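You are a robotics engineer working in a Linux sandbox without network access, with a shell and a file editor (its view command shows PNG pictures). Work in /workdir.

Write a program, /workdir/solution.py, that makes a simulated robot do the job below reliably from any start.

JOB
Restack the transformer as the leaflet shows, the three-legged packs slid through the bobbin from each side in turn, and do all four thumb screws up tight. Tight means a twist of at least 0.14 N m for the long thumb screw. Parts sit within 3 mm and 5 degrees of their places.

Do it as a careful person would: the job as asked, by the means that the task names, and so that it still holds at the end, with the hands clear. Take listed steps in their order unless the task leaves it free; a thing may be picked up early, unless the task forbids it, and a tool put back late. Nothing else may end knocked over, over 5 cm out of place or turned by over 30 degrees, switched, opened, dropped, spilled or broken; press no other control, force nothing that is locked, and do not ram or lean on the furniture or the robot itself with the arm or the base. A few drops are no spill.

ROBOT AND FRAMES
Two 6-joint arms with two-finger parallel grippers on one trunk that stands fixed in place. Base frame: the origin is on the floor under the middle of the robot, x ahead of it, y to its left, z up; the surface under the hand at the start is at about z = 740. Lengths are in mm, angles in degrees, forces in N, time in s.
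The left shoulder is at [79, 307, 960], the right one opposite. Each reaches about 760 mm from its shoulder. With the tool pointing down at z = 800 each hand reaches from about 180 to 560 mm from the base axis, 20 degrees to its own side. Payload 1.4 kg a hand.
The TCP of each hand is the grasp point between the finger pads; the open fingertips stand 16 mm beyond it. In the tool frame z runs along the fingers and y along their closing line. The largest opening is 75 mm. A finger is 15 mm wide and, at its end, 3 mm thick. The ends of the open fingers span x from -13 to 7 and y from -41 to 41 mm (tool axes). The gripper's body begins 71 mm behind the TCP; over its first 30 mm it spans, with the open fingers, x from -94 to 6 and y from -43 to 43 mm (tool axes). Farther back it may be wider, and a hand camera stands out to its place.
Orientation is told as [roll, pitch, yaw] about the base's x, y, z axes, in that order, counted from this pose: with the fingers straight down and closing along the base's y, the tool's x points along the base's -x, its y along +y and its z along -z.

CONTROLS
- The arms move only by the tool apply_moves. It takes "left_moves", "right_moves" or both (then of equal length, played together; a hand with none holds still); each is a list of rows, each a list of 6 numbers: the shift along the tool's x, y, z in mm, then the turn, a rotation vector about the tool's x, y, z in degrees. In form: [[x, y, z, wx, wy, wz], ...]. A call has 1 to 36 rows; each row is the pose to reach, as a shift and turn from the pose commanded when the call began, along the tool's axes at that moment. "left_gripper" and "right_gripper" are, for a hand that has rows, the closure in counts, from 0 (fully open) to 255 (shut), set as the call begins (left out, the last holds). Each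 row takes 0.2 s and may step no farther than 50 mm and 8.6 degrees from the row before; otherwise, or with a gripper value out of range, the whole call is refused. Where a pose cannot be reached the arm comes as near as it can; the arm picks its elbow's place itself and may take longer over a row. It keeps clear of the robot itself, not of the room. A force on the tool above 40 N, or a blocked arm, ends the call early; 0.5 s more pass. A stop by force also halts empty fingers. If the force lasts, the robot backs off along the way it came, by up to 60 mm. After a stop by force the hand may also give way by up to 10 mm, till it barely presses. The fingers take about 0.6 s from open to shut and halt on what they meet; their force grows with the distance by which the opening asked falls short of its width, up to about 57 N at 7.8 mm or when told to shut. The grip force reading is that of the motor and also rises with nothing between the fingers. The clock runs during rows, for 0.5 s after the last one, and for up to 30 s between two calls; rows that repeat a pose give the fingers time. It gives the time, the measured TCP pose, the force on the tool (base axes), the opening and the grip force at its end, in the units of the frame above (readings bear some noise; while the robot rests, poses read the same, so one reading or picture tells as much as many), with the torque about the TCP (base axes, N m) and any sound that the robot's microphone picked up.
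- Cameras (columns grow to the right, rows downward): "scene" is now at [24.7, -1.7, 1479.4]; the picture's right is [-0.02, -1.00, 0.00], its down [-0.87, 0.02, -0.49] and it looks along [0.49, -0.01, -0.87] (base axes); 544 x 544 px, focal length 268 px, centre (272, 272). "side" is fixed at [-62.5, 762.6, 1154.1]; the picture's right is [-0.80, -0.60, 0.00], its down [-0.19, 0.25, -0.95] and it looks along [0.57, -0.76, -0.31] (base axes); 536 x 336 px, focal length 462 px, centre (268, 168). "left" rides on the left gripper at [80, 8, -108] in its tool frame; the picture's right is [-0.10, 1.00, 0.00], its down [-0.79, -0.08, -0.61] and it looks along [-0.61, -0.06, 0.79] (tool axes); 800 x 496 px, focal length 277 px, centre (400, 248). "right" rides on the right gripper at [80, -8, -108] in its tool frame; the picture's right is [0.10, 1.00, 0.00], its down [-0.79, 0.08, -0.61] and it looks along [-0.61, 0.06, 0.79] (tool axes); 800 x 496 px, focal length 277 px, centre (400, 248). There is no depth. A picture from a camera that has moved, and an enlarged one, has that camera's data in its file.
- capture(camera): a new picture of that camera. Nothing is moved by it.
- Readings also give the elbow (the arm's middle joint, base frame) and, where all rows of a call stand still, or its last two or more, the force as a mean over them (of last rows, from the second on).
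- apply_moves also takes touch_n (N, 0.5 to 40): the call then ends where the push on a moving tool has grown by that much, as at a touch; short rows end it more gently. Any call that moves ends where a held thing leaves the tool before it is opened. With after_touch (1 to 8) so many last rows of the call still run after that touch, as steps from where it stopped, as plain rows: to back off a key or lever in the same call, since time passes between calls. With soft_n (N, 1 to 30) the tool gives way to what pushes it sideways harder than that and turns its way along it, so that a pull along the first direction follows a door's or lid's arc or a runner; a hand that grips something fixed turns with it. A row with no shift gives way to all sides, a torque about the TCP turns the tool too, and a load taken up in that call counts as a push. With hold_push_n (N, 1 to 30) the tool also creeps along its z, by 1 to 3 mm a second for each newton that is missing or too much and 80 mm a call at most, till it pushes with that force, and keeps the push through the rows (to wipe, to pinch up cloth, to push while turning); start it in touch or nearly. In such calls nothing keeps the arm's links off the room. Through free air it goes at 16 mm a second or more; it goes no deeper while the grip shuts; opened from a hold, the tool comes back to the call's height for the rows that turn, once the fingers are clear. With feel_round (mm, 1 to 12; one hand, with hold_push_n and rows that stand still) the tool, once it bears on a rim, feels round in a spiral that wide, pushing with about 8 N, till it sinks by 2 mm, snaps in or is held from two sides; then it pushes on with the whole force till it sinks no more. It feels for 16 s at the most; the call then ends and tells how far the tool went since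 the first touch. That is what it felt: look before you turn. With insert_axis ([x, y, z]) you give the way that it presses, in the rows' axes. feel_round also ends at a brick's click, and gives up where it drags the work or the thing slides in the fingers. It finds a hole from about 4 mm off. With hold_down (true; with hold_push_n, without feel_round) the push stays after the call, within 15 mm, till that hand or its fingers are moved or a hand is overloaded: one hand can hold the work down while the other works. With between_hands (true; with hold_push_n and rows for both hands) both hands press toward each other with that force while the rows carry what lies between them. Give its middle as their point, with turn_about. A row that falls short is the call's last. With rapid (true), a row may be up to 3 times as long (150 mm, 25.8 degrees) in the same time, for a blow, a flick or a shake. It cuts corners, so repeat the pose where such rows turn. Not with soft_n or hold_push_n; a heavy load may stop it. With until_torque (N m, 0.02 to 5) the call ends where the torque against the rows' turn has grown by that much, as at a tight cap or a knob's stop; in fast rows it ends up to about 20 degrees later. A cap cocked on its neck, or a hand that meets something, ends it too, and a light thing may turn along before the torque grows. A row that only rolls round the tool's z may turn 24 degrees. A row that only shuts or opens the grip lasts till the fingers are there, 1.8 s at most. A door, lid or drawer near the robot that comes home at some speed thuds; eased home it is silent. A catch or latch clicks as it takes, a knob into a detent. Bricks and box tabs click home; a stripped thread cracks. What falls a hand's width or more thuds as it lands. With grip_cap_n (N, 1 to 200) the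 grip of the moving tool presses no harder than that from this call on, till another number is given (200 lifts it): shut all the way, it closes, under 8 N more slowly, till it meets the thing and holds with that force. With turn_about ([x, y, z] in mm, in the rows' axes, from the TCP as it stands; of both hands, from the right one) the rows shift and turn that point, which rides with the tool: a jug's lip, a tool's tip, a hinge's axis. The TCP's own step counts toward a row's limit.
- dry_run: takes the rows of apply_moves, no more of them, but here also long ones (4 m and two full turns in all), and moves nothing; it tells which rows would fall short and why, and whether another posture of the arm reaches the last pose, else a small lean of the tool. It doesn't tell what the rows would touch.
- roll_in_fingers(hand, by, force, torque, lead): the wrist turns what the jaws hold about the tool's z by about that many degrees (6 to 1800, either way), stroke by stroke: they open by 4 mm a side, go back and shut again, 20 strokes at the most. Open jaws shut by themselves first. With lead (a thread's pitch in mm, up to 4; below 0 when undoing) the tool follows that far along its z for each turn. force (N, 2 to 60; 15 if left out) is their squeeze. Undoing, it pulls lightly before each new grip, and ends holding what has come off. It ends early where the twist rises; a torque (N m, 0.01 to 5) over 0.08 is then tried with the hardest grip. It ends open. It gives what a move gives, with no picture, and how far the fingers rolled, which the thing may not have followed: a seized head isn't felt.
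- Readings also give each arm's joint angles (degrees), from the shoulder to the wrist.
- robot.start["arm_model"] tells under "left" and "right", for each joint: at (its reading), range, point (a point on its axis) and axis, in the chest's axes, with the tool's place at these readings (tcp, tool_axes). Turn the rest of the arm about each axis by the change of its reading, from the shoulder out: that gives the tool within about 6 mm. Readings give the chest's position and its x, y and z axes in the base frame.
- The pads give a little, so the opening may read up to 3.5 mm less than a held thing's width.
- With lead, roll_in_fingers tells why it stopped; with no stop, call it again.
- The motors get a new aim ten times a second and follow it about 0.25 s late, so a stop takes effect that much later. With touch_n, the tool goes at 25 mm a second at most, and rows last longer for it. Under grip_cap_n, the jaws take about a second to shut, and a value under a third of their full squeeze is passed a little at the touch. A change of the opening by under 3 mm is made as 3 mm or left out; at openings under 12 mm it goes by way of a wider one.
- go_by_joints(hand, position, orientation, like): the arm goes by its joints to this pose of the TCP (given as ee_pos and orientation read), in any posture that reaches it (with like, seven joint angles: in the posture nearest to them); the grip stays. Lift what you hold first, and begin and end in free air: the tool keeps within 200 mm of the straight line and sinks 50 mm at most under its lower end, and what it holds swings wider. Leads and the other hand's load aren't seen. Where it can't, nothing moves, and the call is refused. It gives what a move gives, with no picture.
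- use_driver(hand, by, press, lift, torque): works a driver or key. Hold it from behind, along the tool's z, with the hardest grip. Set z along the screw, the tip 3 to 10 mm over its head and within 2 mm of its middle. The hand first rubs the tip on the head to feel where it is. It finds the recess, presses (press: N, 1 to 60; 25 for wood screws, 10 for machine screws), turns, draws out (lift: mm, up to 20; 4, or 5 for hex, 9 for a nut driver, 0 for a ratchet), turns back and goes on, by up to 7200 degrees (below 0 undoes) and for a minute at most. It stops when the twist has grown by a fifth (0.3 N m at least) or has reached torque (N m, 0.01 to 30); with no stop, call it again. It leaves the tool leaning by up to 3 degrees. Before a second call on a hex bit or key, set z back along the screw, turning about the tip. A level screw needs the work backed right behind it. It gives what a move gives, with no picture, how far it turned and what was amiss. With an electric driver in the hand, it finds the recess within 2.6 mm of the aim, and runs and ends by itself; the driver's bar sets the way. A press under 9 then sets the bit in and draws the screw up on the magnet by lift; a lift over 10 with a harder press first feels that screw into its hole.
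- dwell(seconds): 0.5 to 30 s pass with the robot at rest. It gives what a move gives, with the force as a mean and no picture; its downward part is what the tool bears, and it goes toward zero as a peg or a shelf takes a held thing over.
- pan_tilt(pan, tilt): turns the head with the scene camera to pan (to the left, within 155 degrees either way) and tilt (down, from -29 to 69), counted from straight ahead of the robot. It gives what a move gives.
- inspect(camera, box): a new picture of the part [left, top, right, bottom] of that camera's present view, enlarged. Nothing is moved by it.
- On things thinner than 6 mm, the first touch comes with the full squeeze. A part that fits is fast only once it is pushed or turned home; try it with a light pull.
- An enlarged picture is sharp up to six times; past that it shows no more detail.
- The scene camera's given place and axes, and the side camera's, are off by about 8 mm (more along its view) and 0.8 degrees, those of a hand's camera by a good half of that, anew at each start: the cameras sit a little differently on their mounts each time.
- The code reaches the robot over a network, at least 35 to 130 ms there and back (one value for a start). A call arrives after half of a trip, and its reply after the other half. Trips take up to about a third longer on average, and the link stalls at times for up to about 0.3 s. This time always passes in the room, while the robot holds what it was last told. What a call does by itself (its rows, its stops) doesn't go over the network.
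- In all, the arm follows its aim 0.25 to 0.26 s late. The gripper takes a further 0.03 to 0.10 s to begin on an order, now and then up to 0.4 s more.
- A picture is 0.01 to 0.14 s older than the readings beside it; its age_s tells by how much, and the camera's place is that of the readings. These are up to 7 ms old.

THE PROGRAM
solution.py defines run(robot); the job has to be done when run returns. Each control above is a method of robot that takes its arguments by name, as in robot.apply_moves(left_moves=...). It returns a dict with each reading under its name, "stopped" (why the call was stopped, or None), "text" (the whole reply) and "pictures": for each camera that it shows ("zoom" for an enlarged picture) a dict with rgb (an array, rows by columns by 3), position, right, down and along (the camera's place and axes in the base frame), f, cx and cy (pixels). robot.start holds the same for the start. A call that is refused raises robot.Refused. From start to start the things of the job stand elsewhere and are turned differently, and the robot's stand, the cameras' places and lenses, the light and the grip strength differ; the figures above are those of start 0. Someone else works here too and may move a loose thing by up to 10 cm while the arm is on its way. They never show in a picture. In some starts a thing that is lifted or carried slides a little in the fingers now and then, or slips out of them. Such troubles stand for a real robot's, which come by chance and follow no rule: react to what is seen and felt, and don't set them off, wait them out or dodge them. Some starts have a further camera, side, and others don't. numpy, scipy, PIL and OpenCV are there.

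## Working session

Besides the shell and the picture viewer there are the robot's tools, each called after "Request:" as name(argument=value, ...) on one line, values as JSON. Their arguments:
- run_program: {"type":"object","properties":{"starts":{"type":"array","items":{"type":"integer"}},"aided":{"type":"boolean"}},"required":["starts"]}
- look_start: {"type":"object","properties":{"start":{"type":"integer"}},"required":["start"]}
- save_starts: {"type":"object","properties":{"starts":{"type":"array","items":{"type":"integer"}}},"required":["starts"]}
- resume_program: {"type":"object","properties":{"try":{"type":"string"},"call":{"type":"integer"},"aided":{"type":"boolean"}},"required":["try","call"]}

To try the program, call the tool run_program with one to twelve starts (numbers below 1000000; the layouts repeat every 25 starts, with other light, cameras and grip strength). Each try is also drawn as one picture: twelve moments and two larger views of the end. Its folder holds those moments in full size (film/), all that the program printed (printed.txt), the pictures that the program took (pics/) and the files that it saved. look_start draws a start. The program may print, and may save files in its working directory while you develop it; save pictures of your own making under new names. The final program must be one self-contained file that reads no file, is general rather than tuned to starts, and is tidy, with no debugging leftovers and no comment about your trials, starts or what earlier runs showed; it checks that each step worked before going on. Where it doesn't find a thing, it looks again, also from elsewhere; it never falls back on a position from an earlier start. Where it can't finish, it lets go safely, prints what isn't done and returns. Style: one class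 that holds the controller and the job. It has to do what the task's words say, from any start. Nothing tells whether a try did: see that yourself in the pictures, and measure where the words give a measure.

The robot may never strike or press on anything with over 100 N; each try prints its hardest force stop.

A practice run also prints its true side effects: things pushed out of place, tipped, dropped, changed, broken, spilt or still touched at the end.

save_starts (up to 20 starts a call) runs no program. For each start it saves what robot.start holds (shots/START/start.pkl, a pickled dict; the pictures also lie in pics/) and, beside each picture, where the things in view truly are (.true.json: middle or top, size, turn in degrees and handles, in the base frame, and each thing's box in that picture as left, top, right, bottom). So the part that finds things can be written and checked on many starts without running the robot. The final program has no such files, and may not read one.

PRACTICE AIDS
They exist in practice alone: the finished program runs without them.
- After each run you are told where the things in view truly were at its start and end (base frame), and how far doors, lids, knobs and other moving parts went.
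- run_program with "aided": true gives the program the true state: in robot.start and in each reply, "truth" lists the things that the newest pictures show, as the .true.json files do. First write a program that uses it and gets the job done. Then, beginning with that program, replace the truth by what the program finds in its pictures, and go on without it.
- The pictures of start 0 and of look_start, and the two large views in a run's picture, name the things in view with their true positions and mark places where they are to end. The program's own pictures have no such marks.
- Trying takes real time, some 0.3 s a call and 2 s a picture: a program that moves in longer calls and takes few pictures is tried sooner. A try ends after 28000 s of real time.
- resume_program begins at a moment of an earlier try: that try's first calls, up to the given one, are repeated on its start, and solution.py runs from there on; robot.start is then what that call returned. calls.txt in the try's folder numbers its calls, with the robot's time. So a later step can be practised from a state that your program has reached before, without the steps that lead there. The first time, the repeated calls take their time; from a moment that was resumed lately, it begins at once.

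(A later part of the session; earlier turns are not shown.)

```bash
cd /workdir && cat src/job2.py | head -330
```

```text
    # ------------------------------------------------------------ planning a grip
    def place_costs(self, hand, places, step):
        """The cost of each tool pose (step's poses by grips) for letting go; without end where the arm doesn't reach."""
        at_goal, at_entry = self.joints_for(hand, places), self.joints_for(hand, shifted(places, step["entry"] + 7 * step["outward"] + [0, 0, 15]))
        costs = np.maximum(strain(at_goal), strain(at_entry)) + step["costs"][:, None] - 0.7 * places[..., :3, 0] @ step["outward"]
        costs += 0.6 * (1 + places[..., 2, 2]) + np.abs(at_goal[..., 4] - 90) / 60
        if step["watched"]:
            costs += 9 * np.maximum(SIDE[hand] * places[..., 1, 2] + 0.55, 0) + 12 * np.maximum(np.abs(places[..., 2, 2]) - 0.35, 0)
        return np.where(np.minimum(reserve(at_goal), reserve(at_entry)) > 4, costs, np.inf)

    def plan(self, thing, T, step, hands=tuple(SIDE), near=None, within=25):
        """The cheapest way to take the part from T to one of the step's poses, or None.
        A cornered part's grip gets by with less room, and so does one that is to stay near a grip already begun."""
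        cornered, world, options = thing.get("cornered", False), self.surroundings(without=thing), []
        least = 1.2 - 0.8 * cornered - 1.2 * (near is not None)
        picks, widths, costs = grip_options(thing["kind"], T, cornered)
        costs = costs + 2.5 * sum(apart(picks, P) < 15 for P in self.failed_grips)
        if near is not None:
            costs = costs + np.where(apart(picks, near) < within, apart(picks, near) / 15, np.inf)

        @lru_cache(maxsize=None)
        def at_pick(hand, i):
            def room(opening, heights):
                return min(self.room_at(hand, hand_bulk(opening), shifted(picks[i], d * way_out(picks[i])), world, 6) for d in heights)

            if room(int(widths[i]), [0]) < least - 0.6:
                return np.inf, 0
            askew = 14 * abs(picks[i, :3, 1] @ T[:3, 2]) * (thing["kind"] is SCREW and widths[i] != HEAD_HEIGHT)
            rooms = []
            for spare in (12, 6):
                opening = min(int(widths[i] + askew + spare), 75)
                free = room(opening, (0, 14, 34))
                rooms.append((0.4 * (6 - free) + (12 - spare) / 6 if free > least else np.inf, opening))
            return min(rooms)[0] + 1.5 * self.screened(hand, picks[i], thing["kind"], T), min(rooms)[1]

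        for hand in hands if len(picks) and len(step["poses"]) else ():
            q = self.joints_for(hand, picks)
            left = np.minimum(reserve(q), reserve(self.joints_for(hand, shifted(picks, 40 * way_out(picks)))) + 3)
            able = [i for i in np.flatnonzero((left > 2.8 + least) & np.isfinite(costs)) if not cornered or at_pick(hand, i)[0] < np.inf]
            if able:
                places = step["poses"][:, None] @ (inv(T) @ picks[able])
                total = (costs + strain(q))[able] + self.place_costs(hand, places, step) - SIDE[hand] * T[1, 3] / 800
                options += [(total[g, i], hand, able[i], g) for g, i in np.argwhere(np.isfinite(total))]
        best = None
        for cost, hand, i, g in sorted(options, key=lambda option: option[0]):
            if best and cost >= best["cost"] - 0.3:
                break
            cost += at_pick(hand, i)[0]
            if cost < (best["cost"] if best else np.inf):
                room = self.room_to_place(hand, step["poses"][g] @ inv(T) @ picks[i], widths[i], step, world)
                if room > 1.0 and (not best or cost + 0.4 * (6 - room) < best["cost"]):
                    best = {"cost": cost + 0.4 * (6 - room), "hand": hand, "pick": picks[i], "opening": at_pick(hand, i)[1],
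                            "width": widths[i], "goal": step["poses"][g], "cornered": cornered}
        return best

    def screened(self, hand, pick, kind, T):
        """The share of a part at T that the rack or the work hides from the hand's camera over its grip."""
        eye = (shifted(pick, 30 * way_out(pick)) @ self.mount(hand))[:3, 3]
        return hidden(move(T, kind["points"][::4]), eye, self.fixed_solids()).mean()

    def room_to_place(self, hand, T, width, step, world):
        """The hand's clearance, beyond what the step needs, as it lets go at T; none if it hides from the scene camera what that has to watch."""
        if step["watched"]:
            shank = step["poses"][0, :3, 3] - [(0, 0, depth) for depth in (40, 30, 20, 10)]
            if hidden(shank, self.scene_pose[:3, 3], self.arm_solids(hand, shifted(T, step["entry"]))).any():
                return 0.0
        room, spare, wide = 6.0, 4.0 * step["watched"], min(int(width) + step["kind"]["release"] - 1, 75)
        for opening, at in ((wide, T), (int(width), T), (int(width), shifted(T, step["entry"])), (wide, shifted(T, 20 * way_out(T)))):
            if room > 0:
                room = min(room, self.room_at(hand, hand_bulk(opening), at, world, 6 + spare) - spare)
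        if step.get("deep") and room > 1.1:
            room = min(room, max(1.1, 2 + self.room_at(hand, hand_bulk(wide), lifted(T, -DEEPER), world, 6) / 1.5))
        return room

    def goal_for(self, step, otherwise=None):
        """The step's cheapest pose for the part as it is held."""
        hand, world = self.held["hand"], self.surroundings()
        places = step["poses"] @ inv(self.held["grip"])
        costs = self.place_costs(hand, places[:, None], step)[:, 0]
        for g in np.argsort(costs)[:np.isfinite(costs).sum()]:
            if self.room_to_place(hand, places[g], self.held["width"], step, world) > 0.5:
                return step["poses"][g]
        return otherwise

    def free_spots(self, thing):
        """Clear places on the board within easy reach, one for each hand."""
        taken = bulk([(self.work, ORIGIN), (RACK_SHAPE, self.board)] + self.rails + self.items(thing))["points"][:, :2]
        spots = move(self.board, [(x, y, 0) for x in range(-125, 106, 15) for y in range(-345, 346, 15)])[:, :2]
        room = np.array([np.linalg.norm(taken - spot, axis=1).min() for spot in spots])
        middles = [move(inv(self.foot_pose()), [380, 60 * SIDE[hand], TABLE_HEIGHT])[:2] for hand in SIDE]
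        return [spots[np.argmin(np.linalg.norm(spots - middle, axis=1) + 12 * np.maximum(58 - room, 0))] for middle in middles]

    def step_aside(self, thing, rests, then=None):
        """A move that lays the part on the board; each pose is priced by the move that is to follow from there.
        A straight pack or a bracket may be let go aslant, since it tips onto its broad face."""
        kind, poses, costs = thing["kind"], [], []
        for spot in self.free_spots(thing):
            for rest, yaw in [(rest, yaw) for rest in rests for yaw in range(0, kind["period"], 30)]:
                plan = self.plan(thing, laid_down(kind, turn("z", yaw) @ rest, spot, self.board), then) if then else {"cost": 0.0}
                for slant in (0, 22, -22, 42, -42)[:5 if rest is LEVEL and kind["long_axis"] == 0 else 1] if plan else ():
                    T = laid_down(kind, turn("z", yaw) @ rest @ turn("x", slant), spot, self.board)
                    poses += [T @ twin for twin in twins_of(kind)]
                    costs += [plan["cost"] + abs(slant) / 20] * len(twins_of(kind))
        return {"kind": kind, "poses": np.array(poses), "costs": np.array(costs), "entry": np.array([0, 0, 14.0]), "outward": np.zeros(3), "watched": False}

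    def choose(self, step):
        """The part to take next, its move and the plan for that: the step itself, or else a move aside that makes the step easy."""
        kind = step["kind"]
        if not self.loose(kind):
            self.search_for(kind)
        moves, options = [step], []
        for stage, rests in enumerate(([], kind["rests"][:1], kind["rests"][1:], [])):
            moves += [self.step_aside(self.loose(kind)[0], rests, moves[-1])] if rests else []
            for thing in self.loose(kind):
                thing["cornered"] = stage == 3
                for move_ in moves[1:] if stage == 3 else moves[stage:]:
                    plan = self.plan(thing, thing["T"], move_)
                    options += [(plan["cost"] + (move_ is not step) + 2 * thing.get("failures", 0), thing, move_, plan)] if plan else []
            log('  options', stage, [round(float(o[0]), 1) for o in options])  #D
            if options and min(option[0] for option in options) < (6, 11, 11, np.inf)[stage]:
                _, thing, move_, plan = min(options, key=lambda option: option[0])
                thing["cornered"] = plan["cornered"]
                return thing, move_, plan
        for thing in [t for t in self.things if not t["placed"] and (t["kind"] is kind or np.linalg.norm(t["T"][:2, 3]) < 95)]:
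            hand = self.nearer_hand(thing["T"][:3, 3])
            seen = self.view_from_above(hand, move(thing["T"], thing["kind"]["points"][::4])) and self.look_at(hand, thing, 12)
            if seen and thing["kind"] is BRACKET and (np.abs(thing["T"][:3, 3]) < (48, 45, 12)).all():
                hand = self.drag_out(thing)
            self.look_for(hand, thing, not seen)
        raise RuntimeError("no hand can take a %s" % kind["name"])

    def nearer_hand(self, point):
        return "left" if move(self.foot_pose(), point)[1] > 0 else "right"

    def loose(self, kind):
        return [t for t in self.things if t["kind"] is kind and not t["placed"]]

    def placed(self, kind):
        return [t for t in self.things if t["kind"] is kind and t["placed"]]

    def search_for(self, kind):
        """Looks for a missing part, with the scene camera and then with the hands' cameras."""
        self.survey()
        for spot in SEARCH_SPOTS:
            if self.loose(kind):
                return
            points = move(self.board, [(spot[0] + x, spot[1] + y, BOARD_Z + 2) for x in (-20, 0, 20) for y in (-60, 0, 60)])
            hand = self.nearer_hand(points[4])
            if self.view_from_above(hand, points):
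                self.notice(self.picture(hand, points, 70), 10, [kind])
        if not self.loose(kind):
            self.ghosts = []
            raise RuntimeError("a %s is nowhere to be seen" % kind["name"])

    # ------------------------------------------------------------ taking a part
    def sight_board(self, hand, view, place, radius):
        """Corrects the hand's pose by all that should show round a place on the board; gives the correction if it is too doubtful to make."""
        frame = pose(None, place)
        items = [(self.work, ORIGIN), (FIXTURE, self.board)] + [(m, T) for m, T in self.rails + self.items(self.held) if np.linalg.norm(T[:3, 3] - place) < 220]
        model, spread = joined(items, view, frame), np.array([0.35, 0.35, 0.3, 0.04, 0.04, 0.05]) * radius
        starts = [frame] + search(model, [shifted(frame, k * radius * unit(view["T"][:3, 3] - place)) for k in (-0.6, -0.3, 0, 0.3, 0.6)], view, radius, keep=6)
        fit = max((refine(model, T, [view], spread, frame, (2.5, 1.6, 1.2, 0.8)) for T in starts), key=evidence)
        log('  board', round(fit["match"], 2), fit["count"], twist(fit["T"], frame))  #D
        return self.anchor(hand, view, fit["T"] @ inv(frame)) if trusted(fit) else fit["T"] @ inv(frame)

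    def look_at(self, hand, thing, radius):
        """Measures a lying part, and its neighbours, with the hand's camera; tells whether it is there, or hidden as it should be."""
        view = self.picture(hand, move(thing["T"], thing["kind"]["points"]), 55)
        doubtful = self.sight_board(hand, view, thing["T"][:3, 3], radius)
        keep(self, view, 'look')  #D
        if self.in_view(thing, view) < 0.3:
            return True
        score, T = self.refit(thing, view, radius)
        if radius > 5 and score < (0.66 if thing["kind"] is SCREW else 0.6):
            uv = project(view, move(thing["T"], thing["kind"]["painted"].mean((0, 1))))[0]
            fit = fit_lying(thing["kind"], uv, view, self.known_solids(thing), self.board, self.board @ self.leaflet)
            log('  anew', round(fit["score"], 2), twist(fit.get("T", T), thing["T"]))  #D
            if fit["score"] > score + (0.01 if thing["kind"] is SCREW else 0.05):
                score, T = fit["score"], self.settled(thing["kind"], fit["T"], view)
        if score < (LIKELY if radius > 5 else LIKELY - 0.08):
            return False
        if doubtful is not None and np.linalg.norm((doubtful @ thing["T"] - T)[:2, 3]) < 1.5:
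            self.anchor(hand, view, doubtful)
            T = self.settled(thing["kind"], inv(doubtful) @ T, view)
        thing["T"] = T
        for other in self.things if radius > 5 else ():
            if other is not thing and not other["placed"] and self.in_view(other, view) > 0.6:
                score, T = self.refit(other, view, 6)
                if score > LIKELY + 0.1:
                    other["T"] = T
        self.discover(view, [thing["kind"]] if radius > 5 else [])
        return True

    def view_from_above(self, hand, points):
        """Brings the hand's camera to where it sees the points from above; tells whether there is such a place."""
        T = self.viewpoint(hand, points, lambda direction, q: strain(q) + 3 * direction[2], (190, 240), self.fixed_solids(), 30, (50, 65, 80, 90))
        if T is not None:
            self.park(OTHER[hand])
            self.travel(hand, T, 25)
        return T is not None

    def pick(self, thing, step, plan):
        """Takes the part, looking again on the way down; gives the plan as carried out, or None."""
        hand, kind = plan["hand"], thing["kind"]
        self.park(OTHER[hand])
        if self.screened(hand, plan["pick"], kind, thing["T"]) > 0.4 and self.view_from_above(hand, move(thing["T"], kind["points"][::4])):
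            if not self.look_at(hand, thing, 12):
                return self.look_for(hand, thing)
            plan = self.plan(thing, thing["T"], step, (hand,), plan["pick"])
            if plan is None:
                return None
        self.travel(hand, shifted(plan["pick"], 42 * way_out(plan["pick"])))
        self.jaws(hand, plan["opening"])
        for height, radius in ((42, 12), (16, 4)):
            if radius < 5:
                self.approach(hand, shifted(plan["pick"], height * way_out(plan["pick"])), 8 * way_out(plan["pick"]), 2.5, tries=2)
            if not self.look_at(hand, thing, radius):
                self.withdraw(hand)
                return self.look_for(hand, thing)
            earlier, plan = plan, self.plan(thing, thing["T"], step, (hand,), plan["pick"], 25 if radius > 5 else 12)
            if plan is None:
                return self.withdraw(hand)
            if plan["opening"] != earlier["opening"]:
                self.jaws(hand, plan["opening"])
        if not self.grasp(hand, thing, plan["pick"], plan["width"], plan["opening"]):
            self.failed_grips.append(plan["pick"])
            return self.look_for(hand, thing)
        self.glide_near(hand, shifted(plan["pick"], 35 * way_out(plan["pick"])), 8)
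        self.measure_grip(self.picture(hand, move(self.pose_of(thing), kind["points"]), 12))
        return plan

    def grasp(self, hand, thing, T, width, opening):
        """Brings the open fingers to T and shuts them on the part; tells whether they hold it."""
        self.approach(hand, T, 7 * way_out(T), (1.3, 1.3, 0.8), FINGER_MARKS[:2] * [1, 0.4, 1])
        log('  at pick', twist(self.tool_pose(hand), T))  #D
        grip = inv(T) @ thing["T"]
        grip[[0, 2], 3] = (inv(self.tool_pose(hand)) @ thing["T"])[[0, 2], 3]
        if thing["kind"] is SCREW:
            axis, middle = grip[:3, 2], move(grip, move(inv(grip), PAD) * [0, 0, 1])
            squared = unit(axis * ([0, 1, 0] if width == HEAD_HEIGHT else [1, 0, 1]))
            grip = pose(from_rotvec(np.degrees(np.cross(axis, squared))), middle) @ shifted(grip, -middle)
        self.jaws(hand, 0, 7, grip_cap_n=thing["kind"]["force"])
        log('  gripped', self.opening(hand), self.reply[hand + "_grip_force"])  #D
        if not self.has_width(hand, width):
            self.jaws(hand, opening, 3)
            self.withdraw(hand)
            return False
        thing.update(hand=hand, grip=grip, width=width, match=0.0, placed=False)
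        self.held = thing
        return True

    def has_width(self, hand, width):
        return max(width - 4, 0.25) < self.opening(hand) < width + 2.5

    def withdraw(self, hand, height=35):
        self.resume_step(hand)
        T = self.tool_pose(hand)
        self.glide_near(hand, shifted(T, height * way_out(T)), 10)

    def drag_out(self, thing):
        """Draws a bracket away from the stack, the shut fingertips pressed on its leaf that lies flat; tells which hand did."""
        site = min(move(thing["T"], [(0, -1, 1), (0, 9, 10.5)]), key=lambda point: point[2])
        outward = np.sign(site) * np.eye(3)[np.argmax(np.abs(site[:2]) - [33, 27.5])]
        hand, (T,), _ = self.come_over([site + [0, 0, 7.5]], (0, 90, -90), 0)
        self.approach(hand, T, (0, 0, 6), 1.0, tries=3)
        self.glide(hand, lifted(T, -7), lifted(T, -7), shifted(T, 22 * outward - [0, 0, 7]), step=2.5)
        log('  dragged', twist(self.tool_pose(hand), T), self.reply[hand + "_wrist_force"], truths(site, 50))  #D
        self.withdraw(hand, 60)
        return hand

    def look_for(self, hand, thing, in_vain=True):
        """Forgets a part that is not as it seemed, and looks round for it."""
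        self.things = [t for t in self.things if t is not thing]
        self.ghosts += [thing["T"][:3, 3]] * in_vain
        self.notice(self.picture(hand, thing["T"][None, :3, 3], 130), 8, [thing["kind"]])

    def measure_grip(self, view):
        """Fits the held part in the view, also if it has slid in the fingers."""
        thing, kind = self.held, self.held["kind"]
        hand, T = thing["hand"], self.pose_of(thing)
        P = self.tool_pose(hand)
        views = [crop(view, T[:3, 3], 90, self.known_solids(thing))]
        axes = np.kron(np.eye(2), P[:3, :3].T)
        loose = axes.T @ np.diag(1 / np.array([4, 1, 4, 2, kind["pivot"], 2]) ** 2) @ axes
        fit = refine(kind, T, views, 16 * loose, None, (1.0, 0.6, 0.4, 0.3))

        def worth(item):
            return evidence(item) - 1.5 * twist(item["T"], T) @ loose @ twist(item["T"], T)

        if fit["match"] < 0.9 * thing["match"] or not thing["match"]:
            pivots = [P @ grip for grip in pivoted(thing["grip"], 18 if kind["pivot"] > 4 else 0)]
            need = worth(fit) + (0.06 if thing["match"] else -0.02) * fit["count"]
            for start in [T] + search(kind, pivots, views[0], 9):
                wide = refine(kind, start, views, loose, None, (2.5, 1.6, 1.0, 0.6, 0.4, 0.3))
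                if worth(wide) > need:
                    fit = max(wide, polish(kind, wide, views, loose, T), key=worth)
                    need = worth(fit)
        log('  grip', round(fit["match"], 2), fit["count"], twist(inv(P) @ fit["T"], thing["grip"]))  #D
        if fit["match"] > 0.4:
            thing["grip"], thing["match"] = inv(P) @ fit["T"], fit["match"]

    # ------------------------------------------------------------ putting a part in its place
    def sight_work(self, hand, radius):
        """A picture of the work, by which the hand's pose is corrected."""
        points = np.vstack([FOOT["points"]] + [move(self.pose_of(t), t["kind"]["points"]) for t in self.things if t["placed"] or t is self.held])
        view = self.picture(hand, points, 2 + radius)
        fit = self.fit_foot(view, radius)
        if not trusted(dict(fit, match=fit["match"] - 0.08)):
            fit = max(fit, self.fit_foot(view, 14), key=lambda item: item["match"])
        log('  work', hand, round(fit["match"], 2), fit.get("count"), twist(fit["T"], ORIGIN))  #D
        if fit["match"] > 0.3 and np.linalg.norm(fit["T"][:3, 3]) > 1.2:
            self.anchor(hand, view, fit["T"])
            fit = self.fit_foot(view, 4)
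            log('   again', round(fit["match"], 2), fit.get("count"), twist(fit["T"], ORIGIN))  #D
        if not trusted(fit):
            keep(self, view, 'nofoot')  #D
            raise RuntimeError("the foot doesn't show in the %s hand's picture" % hand)
        self.anchor(hand, view, fit["T"])
        return view

    def sight_load(self, radius):
        """Measures where the held part is over the work; a screw is seen by the other hand, since its head hides it from above."""
        thing, hand = self.held, self.held["hand"]
        if thing["kind"] is SCREW:
            views = self.two_views(OTHER[hand])
            pivots = [self.tool_pose(hand) @ T for T in pivoted(thing["grip"], 18 if radius > 5 else 6)]
            T = self.fit_screw(thing, views, pivots, radius + 4)
            if T is None:
                raise RuntimeError("the screw doesn't show in the fingers")
```

```bash
cd /workdir && cat src/job2.py | tail -n +331
```

```text
            log('  grip', twist(inv(self.tool_pose(hand)) @ T, thing["grip"]))  #D
            thing["grip"] = inv(self.tool_pose(hand)) @ T
        else:
            views = [self.sight_work(hand, radius)]
            self.measure_grip(views[0])
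        for view in views:  #D
            keep(self, view, 'work')  #D
        return views

    def measure_placed(self, thing, views, radius=2.0, least=0.35):
        """Measures where a part lies on its level in the stack; tells whether it shows there."""
        kind, T = thing["kind"], thing["T"]
        views = [crop(view, T[:3, 3], 80, self.known_solids(thing)) for view in views]
        starts = [shifted(T, (x, y, 0)) for x, y in ((0, 0), (1.2, 0), (-1.2, 0), (0, 1.5), (0, -1.5))] + search(kind, [T], views[0], radius, True, 0.3)
        fits = [refine(kind, start, views, (radius, radius, 0.01, 0.01, 0.01, 1.5 * radius), T, (1, 0.6, 0.4, 0.3)) for start in starts]
        fit = max(fits, key=evidence)
        log('  placed', kind["name"], round(fit["match"], 2), fit["count"], twist(fit["T"], thing["goal"])[[0, 1, 5]])  #D
        if fit["match"] > least:
            thing["T"] = fit["T"]
        return fit["match"] > least

    def is_at(self, goal, tolerance):
        """Whether the held part rests within the tolerance of a pose."""
        thing = self.held
        miss = self.miss(thing["hand"], goal @ inv(thing["grip"]), move(thing["grip"], thing["kind"]["marks"]))
        log('  at', twist(self.pose_of(thing), goal), miss, truths(self.pose_of(thing)[:3, 3], 4))  #D
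        return bool((miss < tolerance).all())

    def bring(self, goal, run_up, tolerance, tries=4):
        """Brings the held part to a pose by the readings."""
        thing = self.held
        return self.approach(thing["hand"], goal @ inv(thing["grip"]), run_up, tolerance, move(thing["grip"], thing["kind"]["marks"]), tries)

    def steer(self, goal, run_up, tolerance, rounds=4):
        """Brings the held part to a pose, checked by pictures; tells whether it rests there."""
        for _ in range(rounds):
            self.bring(goal, run_up, tolerance)
            self.sight_load(3)
            if self.is_at(goal, tolerance):
                return True
        return False

    def carry(self, *goals, **options):
        self.glide(self.held["hand"], *[goal @ inv(self.held["grip"]) for goal in goals], **options)

    def side_step(self, outward):
        """A run-up from above and from one side, by which the play in the first joint of the holding arm is taken up."""
        across = turn("z", self.joints(self.held["hand"])[0])[:, 1]
        return 5 * np.copysign(1, across @ outward) * across + [0, 0, 3]

    def seat_bobbin(self, goal, entry):
        """Lowers the bobbin into the frame; from the frame's rim it is lifted and aimed anew."""
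        for _ in range(6):
            self.steer(shifted(goal, entry), self.side_step((1, 0, 0)), (0.55, 0.55, 1.2), 3)
            self.carry(lifted(goal, 6), step=2.5)
            if self.pose_of(self.held)[2, 3] < goal[2, 3] + 8:
                self.carry(lifted(goal, 0.8), step=2.5)
                self.sight_load(3)
                if self.is_at(goal, 2.5):
                    return
        raise RuntimeError("the bobbin doesn't go into the frame")

    def enter_bobbin(self, goal, outward):
        """Feeds the first millimetres of a three-legged pack into the bobbin, swaying till its legs pass the flange; the arm sinks as it sways."""
        sways, rise = ((32.4, 0), (31.7, 1.4), (31, -1.4), (30.3, 1.4), (29.6, -1.4), (29, 0), (28, 0)), 0.8
        for _ in range(5):
            self.steer(shifted(goal, 35 * outward), 5 * outward + [0, 0, 0.5], (0.9, 1.6, 0.75), 3)
            self.carry(*[shifted(goal, depth * outward + [x, 0, rise]) for depth, x in sways], step=1.5)
            self.sight_load(3)
            if self.is_at(shifted(goal, 28 * outward), (1.8, 2.2, 1.6)):
                return
            rise = np.clip(rise + 0.7 * (goal - self.pose_of(self.held))[2, 3], -0.8, 2.2)
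        raise RuntimeError("a three-legged pack doesn't enter the bobbin")

    def slide_in(self, goal, outward):
        """Slides a three-legged pack through the bobbin, clear of the layer below, in short moves."""
        hand, level = self.held["hand"], lifted(goal, 2.5 if goal[2, 3] < STACK_Z - LAYER else 1.2)
        self.enter_bobbin(level, outward)
        for depth in (20, 12, 4):
            station = shifted(level, depth * outward)
            self.carry(station, step=2.5)
            if not self.is_at(station, (2.5, 3.5, 3.2)):
                raise RuntimeError("a three-legged pack sticks in the bobbin")
            self.learn(hand, station @ inv(self.held["grip"]))
        self.sight_load(3)
        if not self.steer(lifted(goal, 0.9), 3.5 * outward, (0.7, 0.8, 1.0), 2) and not self.is_at(goal, (1.5, 2.5, 2.5)):
            raise RuntimeError("a three-legged pack doesn't go all the way in")

    def lay_on_stack(self, goal, outward):
        """Brings a straight pack or a bracket over its place and up to the bobbin's flange; sets it right if it is then seen askew."""
        thing, hand, near = self.held, self.held["hand"], shifted(goal, 0.6 * outward + [0, 0, 1.0])
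        run_up, tolerance = 3 * outward + [0, 0, 2.5], (0.55, 1.0, 0.9)
        self.steer(near, run_up, tolerance, 3)
        for _ in range(5):
            if not self.is_at(near, (1.2, 2.0, 1.6)):
                raise RuntimeError("a %s doesn't come to its place" % thing["kind"]["name"])
            self.carry(shifted(goal, -1.2 * outward + [0, 0, 0.8]), step=0.7)
            if not self.measure_placed(thing, self.leave(goal), 4):
                break
            if (np.abs(twist(thing["T"], goal)[[0, 1, 5]]) < (2.2 if thing["kind"] is BRACKET else 1.4, 2.2, 2.5)).all():
                return
            self.grasp(hand, thing, thing["T"] @ inv(thing["grip"]), thing["width"], thing["width"] + 8)
            if not self.held:
                break
            self.bring(near, run_up, tolerance)
            self.sight_work(hand, 3)
            self.bring(near, run_up, tolerance)
        thing["placed"] = False
        raise RuntimeError("a %s doesn't lie in its place" % thing["kind"]["name"])

    def let_go(self):
        thing = self.held
        thing["T"] = self.pose_of(thing)
        self.held, self.retreat = None, None
        self.jaws(thing["hand"], thing["width"] + thing["kind"]["release"], 3)
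        self.withdraw(thing["hand"], 25)

    def leave(self, goal):
        """Lets the part go in its place; gives a view of it from above that."""
        thing = self.held
        self.let_go()
        T = pose(turn("z", rotvec(thing["T"] @ inv(goal))[2]) @ goal[:3, :3], (*thing["T"][:2, 3], goal[2, 3]))
        thing.update(placed=True, goal=goal, T=T, flush=False, snug=False, doubted=False)
        view = self.sight_work(thing["hand"], 4)
        keep(self, view, 'left')  #D
        log('  TRUTH', truths(goal[:3, 3], 16))  #D
        return [view]

    def place(self, step, goal):
        """Puts the held part in its place."""
        thing, hand, outward = self.held, self.held["hand"], step["outward"]
        entry = shifted(goal, step["entry"])
        self.travel(hand, shifted(entry, 5 * outward + [0, 0, 18]) @ inv(thing["grip"]), 12)
        self.sight_load(8)
        self.steer(shifted(entry, 3 * outward + [0, 0, 3]), 4 * outward + [0, 0, 3], 2.0, 1)
        self.retreat = shifted(entry, 4 * outward) @ inv(thing["grip"])
        if thing["kind"] is BOBBIN:
            self.seat_bobbin(goal, step["entry"])
            self.measure_placed(thing, self.leave(goal))
        elif thing["kind"] is E_PACK:
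            self.slide_in(goal, outward)
            self.measure_placed(thing, self.leave(goal))
        else:
            self.lay_on_stack(goal, outward)

    def lay_down(self, aside):
        """Lays the held part on the board, at one of the move's poses."""
        thing, hand, goal = self.held, self.held["hand"], self.goal_for(aside)
        if goal is None:
            raise RuntimeError("there is no place to lay a %s down" % thing["kind"]["name"])
        self.travel(hand, lifted(goal, 22) @ inv(thing["grip"]), 12)
        view = self.picture(hand, np.vstack([FOOT["points"], move(self.pose_of(thing), thing["kind"]["points"])]), 10)
        fit = self.fit_foot(view, 8)
        if fit["match"] > 0.5:
            self.anchor(hand, view, fit["T"])
        self.measure_grip(view)
        self.bring(lifted(goal, 8), (0, 0, 6), 1.5, 2)
        self.carry(lifted(goal, 0.5), step=2.5)
        self.let_go()
        if thing["kind"]["long_axis"] == 0 and max((goal @ twin)[2, 2] for twin in thing["kind"]["twins"]) > 0.7:
            thing["T"] = laid_down(thing["kind"], turn("z", bearing(goal[:3, 0])), thing["T"][:2, 3], self.board)

    def back_off(self):
        """Finds out whether the part is still held, and takes the hands back from the work."""
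        thing = self.held
        if thing:
            hand = thing["hand"]
            self.resume_step(hand)
            self.jaws(hand, 0, 2)
            if not self.has_width(hand, thing["width"]):
                self.things, self.held = [t for t in self.things if t is not thing], None
                self.jaws(hand, thing["width"] + 8, 3)
            elif self.retreat is not None:
                self.glide_near(hand, self.retreat, 3)
        self.retreat = None
        for hand in SIDE:
            if self.tool_pose(hand)[2, 3] < 110:
                if not self.holds(hand) and self.reply[hand + "_grip_force"] > 3:
                    self.resume_step(hand)
                    self.jaws(hand, self.opening(hand) + 14, 3)
                self.withdraw(hand, 25)

    def put_away(self):
        """Lays what is held on the board."""
        thing = self.held
        if thing:
            with suppress(RuntimeError):
                self.park(OTHER[thing["hand"]])
            thing["match"] = 0.0
            self.measure_grip(self.picture(thing["hand"], move(self.pose_of(thing), thing["kind"]["points"]), 15))
            aside = self.step_aside(thing, thing["kind"]["rests"])
            if self.goal_for(aside) is None:
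                upright = tool(0, -15) @ thing["grip"]
                aside = self.step_aside(thing, [upright[:3, :3], turn("z", 180) @ upright[:3, :3]])
            self.lay_down(aside)

    def set_down(self):
        """Lowers what is held till it touches something, and lets it go there."""
        thing = self.held
        if thing:
            points = move(self.pose_of(thing), thing["kind"]["points"])
            self.resume_step(thing["hand"])
            with suppress(RuntimeError):
                self.carry(lifted(self.pose_of(thing), (floor_height(points, self.board) - points[:, 2]).max()), step=4, touch_n=15)
            self.let_go()

    def recover(self):
        self.back_off()
        self.put_away()
        if self.rails:
            self.survey()

    def do_step(self, step):
        """Takes a part of the step's kind and puts it in its place, or first lays it where it is easier to take."""
        thing, move_, plan = self.choose(step)
        log('STEP' if move_ is step else 'ASIDE', step["kind"]["name"], plan["hand"], round(plan["cost"], 1), twist(thing["T"], ORIGIN), self.joints_for(plan["hand"], plan["pick"]).round(), self.joints_for(plan["hand"], plan["goal"] @ inv(thing["T"]) @ plan["pick"]).round())  #D
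        plan = self.pick(thing, move_, plan)
        if plan is None:
            thing["failures"] = thing.get("failures", 0) + 1
        elif move_ is not step:
            self.lay_down(move_)
        elif step["kind"] is SCREW:
            self.put_screw(self.goal_for(step, plan["goal"]))
        else:
            self.place(step, self.goal_for(step, plan["goal"]))
```

```bash
cd /workdir && cat src/job.py | head -300
```

```text
class Restacker:
    """The controller of the two arms, and the job of restacking the transformer."""

    def __init__(self, robot):
        self.robot, self.reply, self.mishaps = robot, robot.start, (RuntimeError, ValueError, robot.Refused)
        pictures = robot.start["pictures"]
        self.command = {h: read_pose(self.reply, h) for h in SIDE}
        self.in_step = {h: False for h in SIDE}
        self.mounts = {h: inv(self.command[h]) @ camera_pose(pictures[h]) for h in SIDE}
        self.lenses = {c: make_view(pictures[c], ORIGIN) for c in ("left", "right", "scene")}
        self.scene_pose = ORIGIN
        self.foot_guess = pose(None, [460, 30, TABLE_HEIGHT - TABLE_Z])
        self.errors = np.zeros(len(ERROR_SPREAD))
        self.sightings = {h: [] for h in SIDE}
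        self.finger_fits = {}
        self.fix = {h: ORIGIN for h in SIDE}
        self.slack = {h: np.zeros(6) for h in SIDE}
        self.play = {h: 0.0 for h in SIDE}
        self.things, self.ghosts, self.failed_grips, self.rails, self.board, self.work = [], [], [], [], ORIGIN, FOOT
        self.leaflet = pose(None, (FAR_X - 80, 0, TABLE_Z))
        self.held, self.retreat, self.ready = None, None, False

    # ------------------------------------------------------------ where the hands truly are
    def own_errors(self, hand, errors=None):
        """Joint offsets (6), the camera mount's error (6) and the sag of the joints that bear weight (4)."""
        errors = self.errors if errors is None else errors
        return errors[6:22] if hand == "left" else errors[22:38]

    def foot_pose(self, errors=None):
        return twisted(self.foot_guess, (self.errors if errors is None else errors)[:6])

    def mount(self, hand, errors=None):
        return twisted(self.mounts[hand], self.own_errors(hand, errors)[6:12])

    def joint_errors(self, hand, q, errors=None):
        own, a = self.own_errors(hand, errors), np.radians(q)
        forearm, wrist = a[..., 1] + a[..., 2] - 0.24, a[..., 1] + a[..., 2] + a[..., 3]
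        load = np.stack([np.sin(a[..., 1]) - 0.7, np.sin(forearm) - 0.9, np.sin(wrist), np.cos(a[..., 4])], -1)
        offsets = np.zeros(np.shape(q)) + own[:6]
        offsets[..., 1:5] += own[12:16] * load
        return offsets

    def modelled(self, hand, q, errors=None):
        """The tool's pose in the work's frame at these joint readings."""
        return inv(self.foot_pose(errors)) @ forward(hand, q + self.joint_errors(hand, q, errors))

    def joints(self, hand):
        """The joint readings, the first with its gear's play taken up."""
        return inverse(hand, read_pose(self.reply, hand)) + [self.play[hand], 0, 0, 0, 0, 0]

    def tool_pose(self, hand):
        return self.fix[hand] @ self.modelled(hand, self.joints(hand))

    def joints_for(self, hand, T):
        q = inverse(hand, self.foot_pose() @ inv(self.fix[hand]) @ T)
        return q - self.joint_errors(hand, q)

    def opening(self, hand):
        return self.reply[hand + "_opening"]

    def calibrate(self):
        """Solves for the arms' and cameras' errors from all sightings of the foot and of the fingers."""
        def misses(errors):
            out = [errors / ERROR_SPREAD]
            for hand, seen in self.sightings.items():
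                if seen:
                    T = self.modelled(hand, np.array([s["q"] for s in seen]), errors) @ self.mount(hand, errors)
                    T = T @ np.array([s["foot"] for s in seen])
                    out.append(np.einsum("nij,nj->ni", np.array([s["weight"] for s in seen]), np.c_[T[:, :3, 3], rotvec(T)]).ravel())
                if hand in self.finger_fits:
                    tool_in_camera, weight = self.finger_fits[hand]
                    out.append(weight @ twist(self.mount(hand, errors) @ tool_in_camera, ORIGIN))
            return np.concatenate(out)

        for step in range(3):
            r = misses(self.errors)
            J = np.array([misses(self.errors + 1e-3 * e) - r for e in np.eye(len(self.errors))]).T / 1e-3
            w = np.ones(len(r)) if step == 0 else 1 / np.sqrt(1 + (r / 2) ** 2)
            w[:len(self.errors)] = 1
            self.errors = self.errors - np.linalg.solve(J.T @ (J * w[:, None]), J.T @ (w * r))
        self.fix = {h: ORIGIN for h in SIDE}

    def add_sighting(self, hand, view, fit):
        q = self.joints(hand)
        T = self.modelled(hand, q + np.vstack([np.zeros(6), np.diag(JOINT_PLAY)]))
        T = T[1:] @ inv(T[0])
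        play = np.c_[T[:, :3, 3], rotvec(T)]
        spread = np.linalg.inv(fit["info"]) + play.T @ play + np.diag([0.15, 0.15, 0.15, 0.05, 0.05, 0.05]) ** 2
        self.sightings[hand].append({"q": q, "foot": inv(view["T"]) @ fit["T"], "weight": np.linalg.cholesky(np.linalg.inv(spread)).T})
        self.calibrate()

    # ------------------------------------------------------------ motion
    def send(self, hand, angles, **options):
        """Plays rows of joint commands; tells whether all of them were played."""
        commands, link, speed = [self.command[hand]], self.joints(hand)[0], 0.0
        for q in np.clip(angles, LIMITS[:, 0] + 2, LIMITS[:, 1]):
            start, end = commands[-1], forward(hand, q)
            d = twist(end, start)
            n = int(max(np.linalg.norm(d[:3]) / 49, np.linalg.norm(d[3:]) / 8.55) / (3 if options.get("rapid") else 1)) + 1
            commands += [between(start, end, k / n) for k in range(1, n + 1)]
            moved = np.clip(link, q[0] - LAG[0], q[0] + LAG[0]) - link
            link, speed = link + moved, moved if abs(moved) > 0.01 else speed
        link += 2 * BACKLASH * np.sign(speed) * np.clip(2 * abs(speed) - 0.8, 0, 1)
        for i in range(1, len(commands), 36):
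            back = inv(self.command[hand])
            rows = [[float(v) for v in twist(back @ T, ORIGIN)] for T in commands[i:i + 36]]
            self.reply = self.robot.apply_moves(**{hand + "_moves": rows}, **options)
            self.command[hand] = commands[i:i + 36][-1]
            if self.reply["stopped"] or "out of reach" in self.reply["text"]:
                log('STOP', self.reply["stopped"], self.reply["text"][:300].replace('\n', ' | '), np.round(self.joints(hand)))  #D
                self.command[hand], self.in_step[hand], self.play[hand] = read_pose(self.reply, hand), False, 0.0
                return False
        self.play[hand] = float(np.clip(link - inverse(hand, read_pose(self.reply, hand))[0], -BACKLASH, BACKLASH))
        return True

    def follow(self, hand, path, **options):
        """Leads the joints through the readings, each commanded ahead by as much as friction holds it back."""
        if (path[-1] < LIMITS[:, 0] + 2).any() or (path[-1] > LIMITS[:, 1]).any():
            raise RuntimeError("a pose is out of the %s arm's reach" % hand)
        angles, q = [], self.joints(hand)
        lead = np.clip(inverse(hand, self.command[hand]) - self.slack[hand] - q, -LAG, LAG)
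        for goal in path:
            lead, q = np.clip(lead + 10 * (goal - q), -LAG, LAG), goal
            angles.append(q + lead + self.slack[hand])
        return self.send(hand, angles, **options)

    def glide(self, hand, *poses, step=12.0, **options):
        """Moves the tool through the poses on straight lines."""
        path = [self.tool_pose(hand)]
        for end in poses:
            start = path[-1]
            d = twist(end, start)
            n = int(max(np.linalg.norm(d[:3]) / step, np.linalg.norm(d[3:]) / 8)) + 1
            path += [between(start, end, k / n) for k in range(1, n + 1)]
        if not self.follow(hand, self.joints_for(hand, np.array(path[1:])), **options):
            raise RuntimeError("the %s arm was stopped: %s" % (hand, self.reply["stopped"]))

    def resume_step(self, hand):
        """Gives the arm an absolute command, so that the commanded pose is known again."""
        if not self.in_step[hand]:
            T = read_pose(self.reply, hand)
            try:
                self.reply = self.robot.go_by_joints(hand=hand, position=self.reply[hand + "_ee_pos"],
                                                     orientation=self.reply[hand + "_orientation"])
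            except self.robot.Refused:
                log('REFUSED resume')  #D
                return
            self.command[hand], self.in_step[hand] = T, True

    def swing(self, hand, *joint_goals):
        """Moves the joints evenly through the given readings; with a load, the slower wrist is led ahead."""
        path = [self.joints(hand)]
        for goal in joint_goals:
            T = forward(hand, np.linspace(path[-1], goal, 21))
            shift = np.linalg.norm(np.diff(T[:, :3, 3], axis=0), axis=1).max()
            angle = np.linalg.norm(rotvec(T[1:] @ np.linalg.inv(T[:-1])), axis=1).max()
            n = int(20 * max(shift / (30 if self.holds(hand) else 45), angle / 8.2)) + 1
            path += list(np.linspace(path[-1], goal, n + 1)[1:])
        self.slack[hand], path = np.zeros(6), np.array(path + path[-1:])
        path[1:, :3] -= WRIST_LAG * self.holds(hand) * np.diff(path[:, :3], axis=0)
        if not self.follow(hand, path[1:]):
            raise RuntimeError("the %s arm was stopped: %s" % (hand, self.reply["stopped"]))

    def miss(self, hand, T, marks):
        """How far, along each axis, the tool's marks are at the most from where T puts them."""
        return np.abs(move(T, marks) - move(self.tool_pose(hand), marks)).max(0)

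    def learn(self, hand, T):
        """Corrects the later commands by the miss of a move to T; a small miss is mostly chance."""
        size = np.linalg.norm(twist(T, self.tool_pose(hand))) ** 2
        change = 0.8 * size / (size + 0.6) * (self.joints_for(hand, T) - self.joints(hand))
        self.slack[hand] = np.clip(self.slack[hand] + change, -SLACK_LIMIT, SLACK_LIMIT)

    def approach(self, hand, T, run_up, tolerance, marks=FINGER_MARKS, tries=4):
        """Comes to a pose from one side, anew till the tool's marks rest within the tolerance; tells whether they do."""
        start = shifted(T, run_up)
        for attempt in range(tries):
            self.glide(hand, start, start, between(start, T, 0.4), between(start, T, 0.75), T)
            self.learn(hand, T)
            if (self.miss(hand, T, marks) < tolerance).all():
                return True
        return False

    def jaws(self, hand, opening, rows=None, **options):
        """Opens or shuts the fingers, the joints commanded to where they rest."""
        rows = rows or 1 + int(abs(opening - self.opening(hand)) / 25)
        self.send(hand, [self.joints(hand) + self.slack[hand]] * rows, **closure(hand, opening), **options)
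        return self.opening(hand)

    # ------------------------------------------------------------ room to move
    def holds(self, hand):
        return self.held is not None and self.held["hand"] == hand

    def hand_items(self, hand, T=None):
        """The hand's shape and that of its load, with their poses."""
        T = self.tool_pose(hand) if T is None else T
        load = [(self.held["kind"], T @ self.held["grip"])] if self.holds(hand) else []
        return [(hand_shape(round(self.opening(hand))), T)] + load

    def arm_points(self, hand, q):
        links = move(inv(self.foot_pose()), forward(hand, q, links=True))
        return np.vstack([np.linspace(a, b, 6) for a, b in zip(links[1:], links[2:])])

    def arm_solids(self, hand, T):
        """The solids of the hand, its fingers near shut, and of its arm, with the tool at T."""
        links = [(corners + p, planes - np.outer(planes[:, :3] @ p, [0, 0, 0, 1]))
                 for p in self.arm_points(hand, self.joints_for(hand, T)) for corners, planes in LINK["solids"]]
        return moved_solids(T, hand_shape(HEAD_WIDTH)["solids"]) + links

    def pose_of(self, thing):
        return self.tool_pose(thing["hand"]) @ thing["grip"] if thing is self.held else thing["T"]

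    def items(self, *without):
        return [(t["kind"], self.pose_of(t)) for t in self.things if not any(t is other for other in without)]

    def surroundings(self, hand=None, without=None):
        """All that a hand must keep off, the other arm too if the hand is named; the floors count a little lower than they are."""
        items = [(model, lifted(self.board, -1.0)) for model in (TABLE, FIXTURE)] + [(LEAFLET, self.board @ self.leaflet)]
        items += [(self.work, ORIGIN), (MAST, inv(self.foot_pose()))] + self.rails + self.items(without, self.held)
        if hand:
            other = OTHER[hand]
            items += self.hand_items(other) + [(LINK, pose(None, p)) for p in self.arm_points(other, self.joints(other))]
        return bulk(items)

    def room_at(self, hand, body, T, world, far=15.0):
        """The clearance of the hand and the arm with the tool at T."""
        arm = gap(self.arm_points(hand, self.joints_for(hand, T)), world, 45 + far) - 45
        return min(clearance(body, T, world, far), arm)

    def within_reach(self, hand, T, inward=0):
        """The joints for a pose, which is drawn toward the shoulder and turned as far as the arm needs."""
        back = unit(np.r_[move(inv(self.foot_pose()), [60, 300 * SIDE[hand], 0])[:2] - T[:2, 3], 0])
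        q = self.joints_for(hand, np.array([shifted(T, d * back) for d in range(inward, inward + 150, 2)]))
        return np.clip(q[np.argmax(q[:, 2] > 25)], LIMITS[:, 0] + 4, LIMITS[:, 1] - 2)

    def glide_near(self, hand, T, step):
        """Moves the tool to a pose, or as near to it as the arm reaches."""
        self.glide(hand, self.fix[hand] @ self.modelled(hand, self.within_reach(hand, T)), step=step)

    def route(self, hand, goal, margin):
        """By how much the best way to the goal's readings keeps the margin from all obstacles, and its joint goals."""
        world, body = self.surroundings(hand), bulk(self.hand_items(hand, ORIGIN))
        ends = [self.joints(hand), goal]
        poses = [self.fix[hand] @ self.modelled(hand, q) for q in ends]
        needs = [min(margin, clearance(body, T, world, margin) - 1.5) for T in poses]
        best = None
        for height, inward in ((-99, 0), (50, 0), (80, 0), (110, 0), (140, 30), (180, 60), (220, 120)):
            path = list(ends)
            for T in poses:
                if T[2, 3] < height - 10:
                    path.insert(len(path) - 1, self.within_reach(hand, lifted(T, height - T[2, 3]), inward))
            steps = np.vstack([np.linspace(a, b, int(np.abs(b - a).max() / 4 + np.abs(b - a)[:3].max() / 2) + 2) for a, b in zip(path, path[1:])])
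            worst = margin
            for q, T in zip(steps, self.fix[hand] @ self.modelled(hand, steps)):
                need = min([margin] + [n + 0.15 * np.linalg.norm(twist(T, end)) for n, end in zip(needs, poses)])
                worst = min(worst, clearance(body, T, world, margin) - need, gap(self.arm_points(hand, q), world, 60) - 45, trunk_gap(q) - 10)
                if best and worst < best[0]:
                    break
            if best is None or worst > best[0]:
                best = worst, path[1:]
            if worst >= 0:
                break
        return best

    def travel(self, hand, T, margin=15.0):
        """Takes the hand to a pose by a way with ample room, or else with about that margin."""
        self.resume_step(hand)
        if np.linalg.norm(twist(T, self.tool_pose(hand))) > 90:
            self.fix[hand] = ORIGIN
        spare, way = self.route(hand, self.joints_for(hand, T), max(margin, 27))
        if spare < 0:
            spare, way = self.route(hand, self.joints_for(hand, T), margin)
        if spare < -0.7 * margin:
            raise RuntimeError("no free way for the %s hand" % hand)
        self.swing(hand, *way)

    def park(self, hand):
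        rest = inv(self.foot_pose()) @ tool(20 * SIDE[hand], 0, 0, [250, 520 * SIDE[hand], 1000])
        if np.linalg.norm(twist(rest, self.tool_pose(hand))) > 40:
            self.travel(hand, rest, 25)

    def park_both(self):
        """Parks the hands; one that has no free way goes after the other."""
        with suppress(RuntimeError):
            self.park("left")
        self.park("right")
        self.park("left")

    # ------------------------------------------------------------ looking
    def cover(self, camera):
        """The solids of the robot that may stand in a camera's way."""
        hands = [s for hand in SIDE for model, T in self.hand_items(hand)[:1]
                 for s in moved_solids(T, model["solids"][:9] if hand == camera else model["solids"])]
        return hands + (moved_solids(inv(self.foot_pose()), TRUNK["solids"]) if camera == "scene" else [])

    def eye(self, camera):
        return self.scene_pose if camera == "scene" else self.tool_pose(camera) @ self.mount(camera)
```

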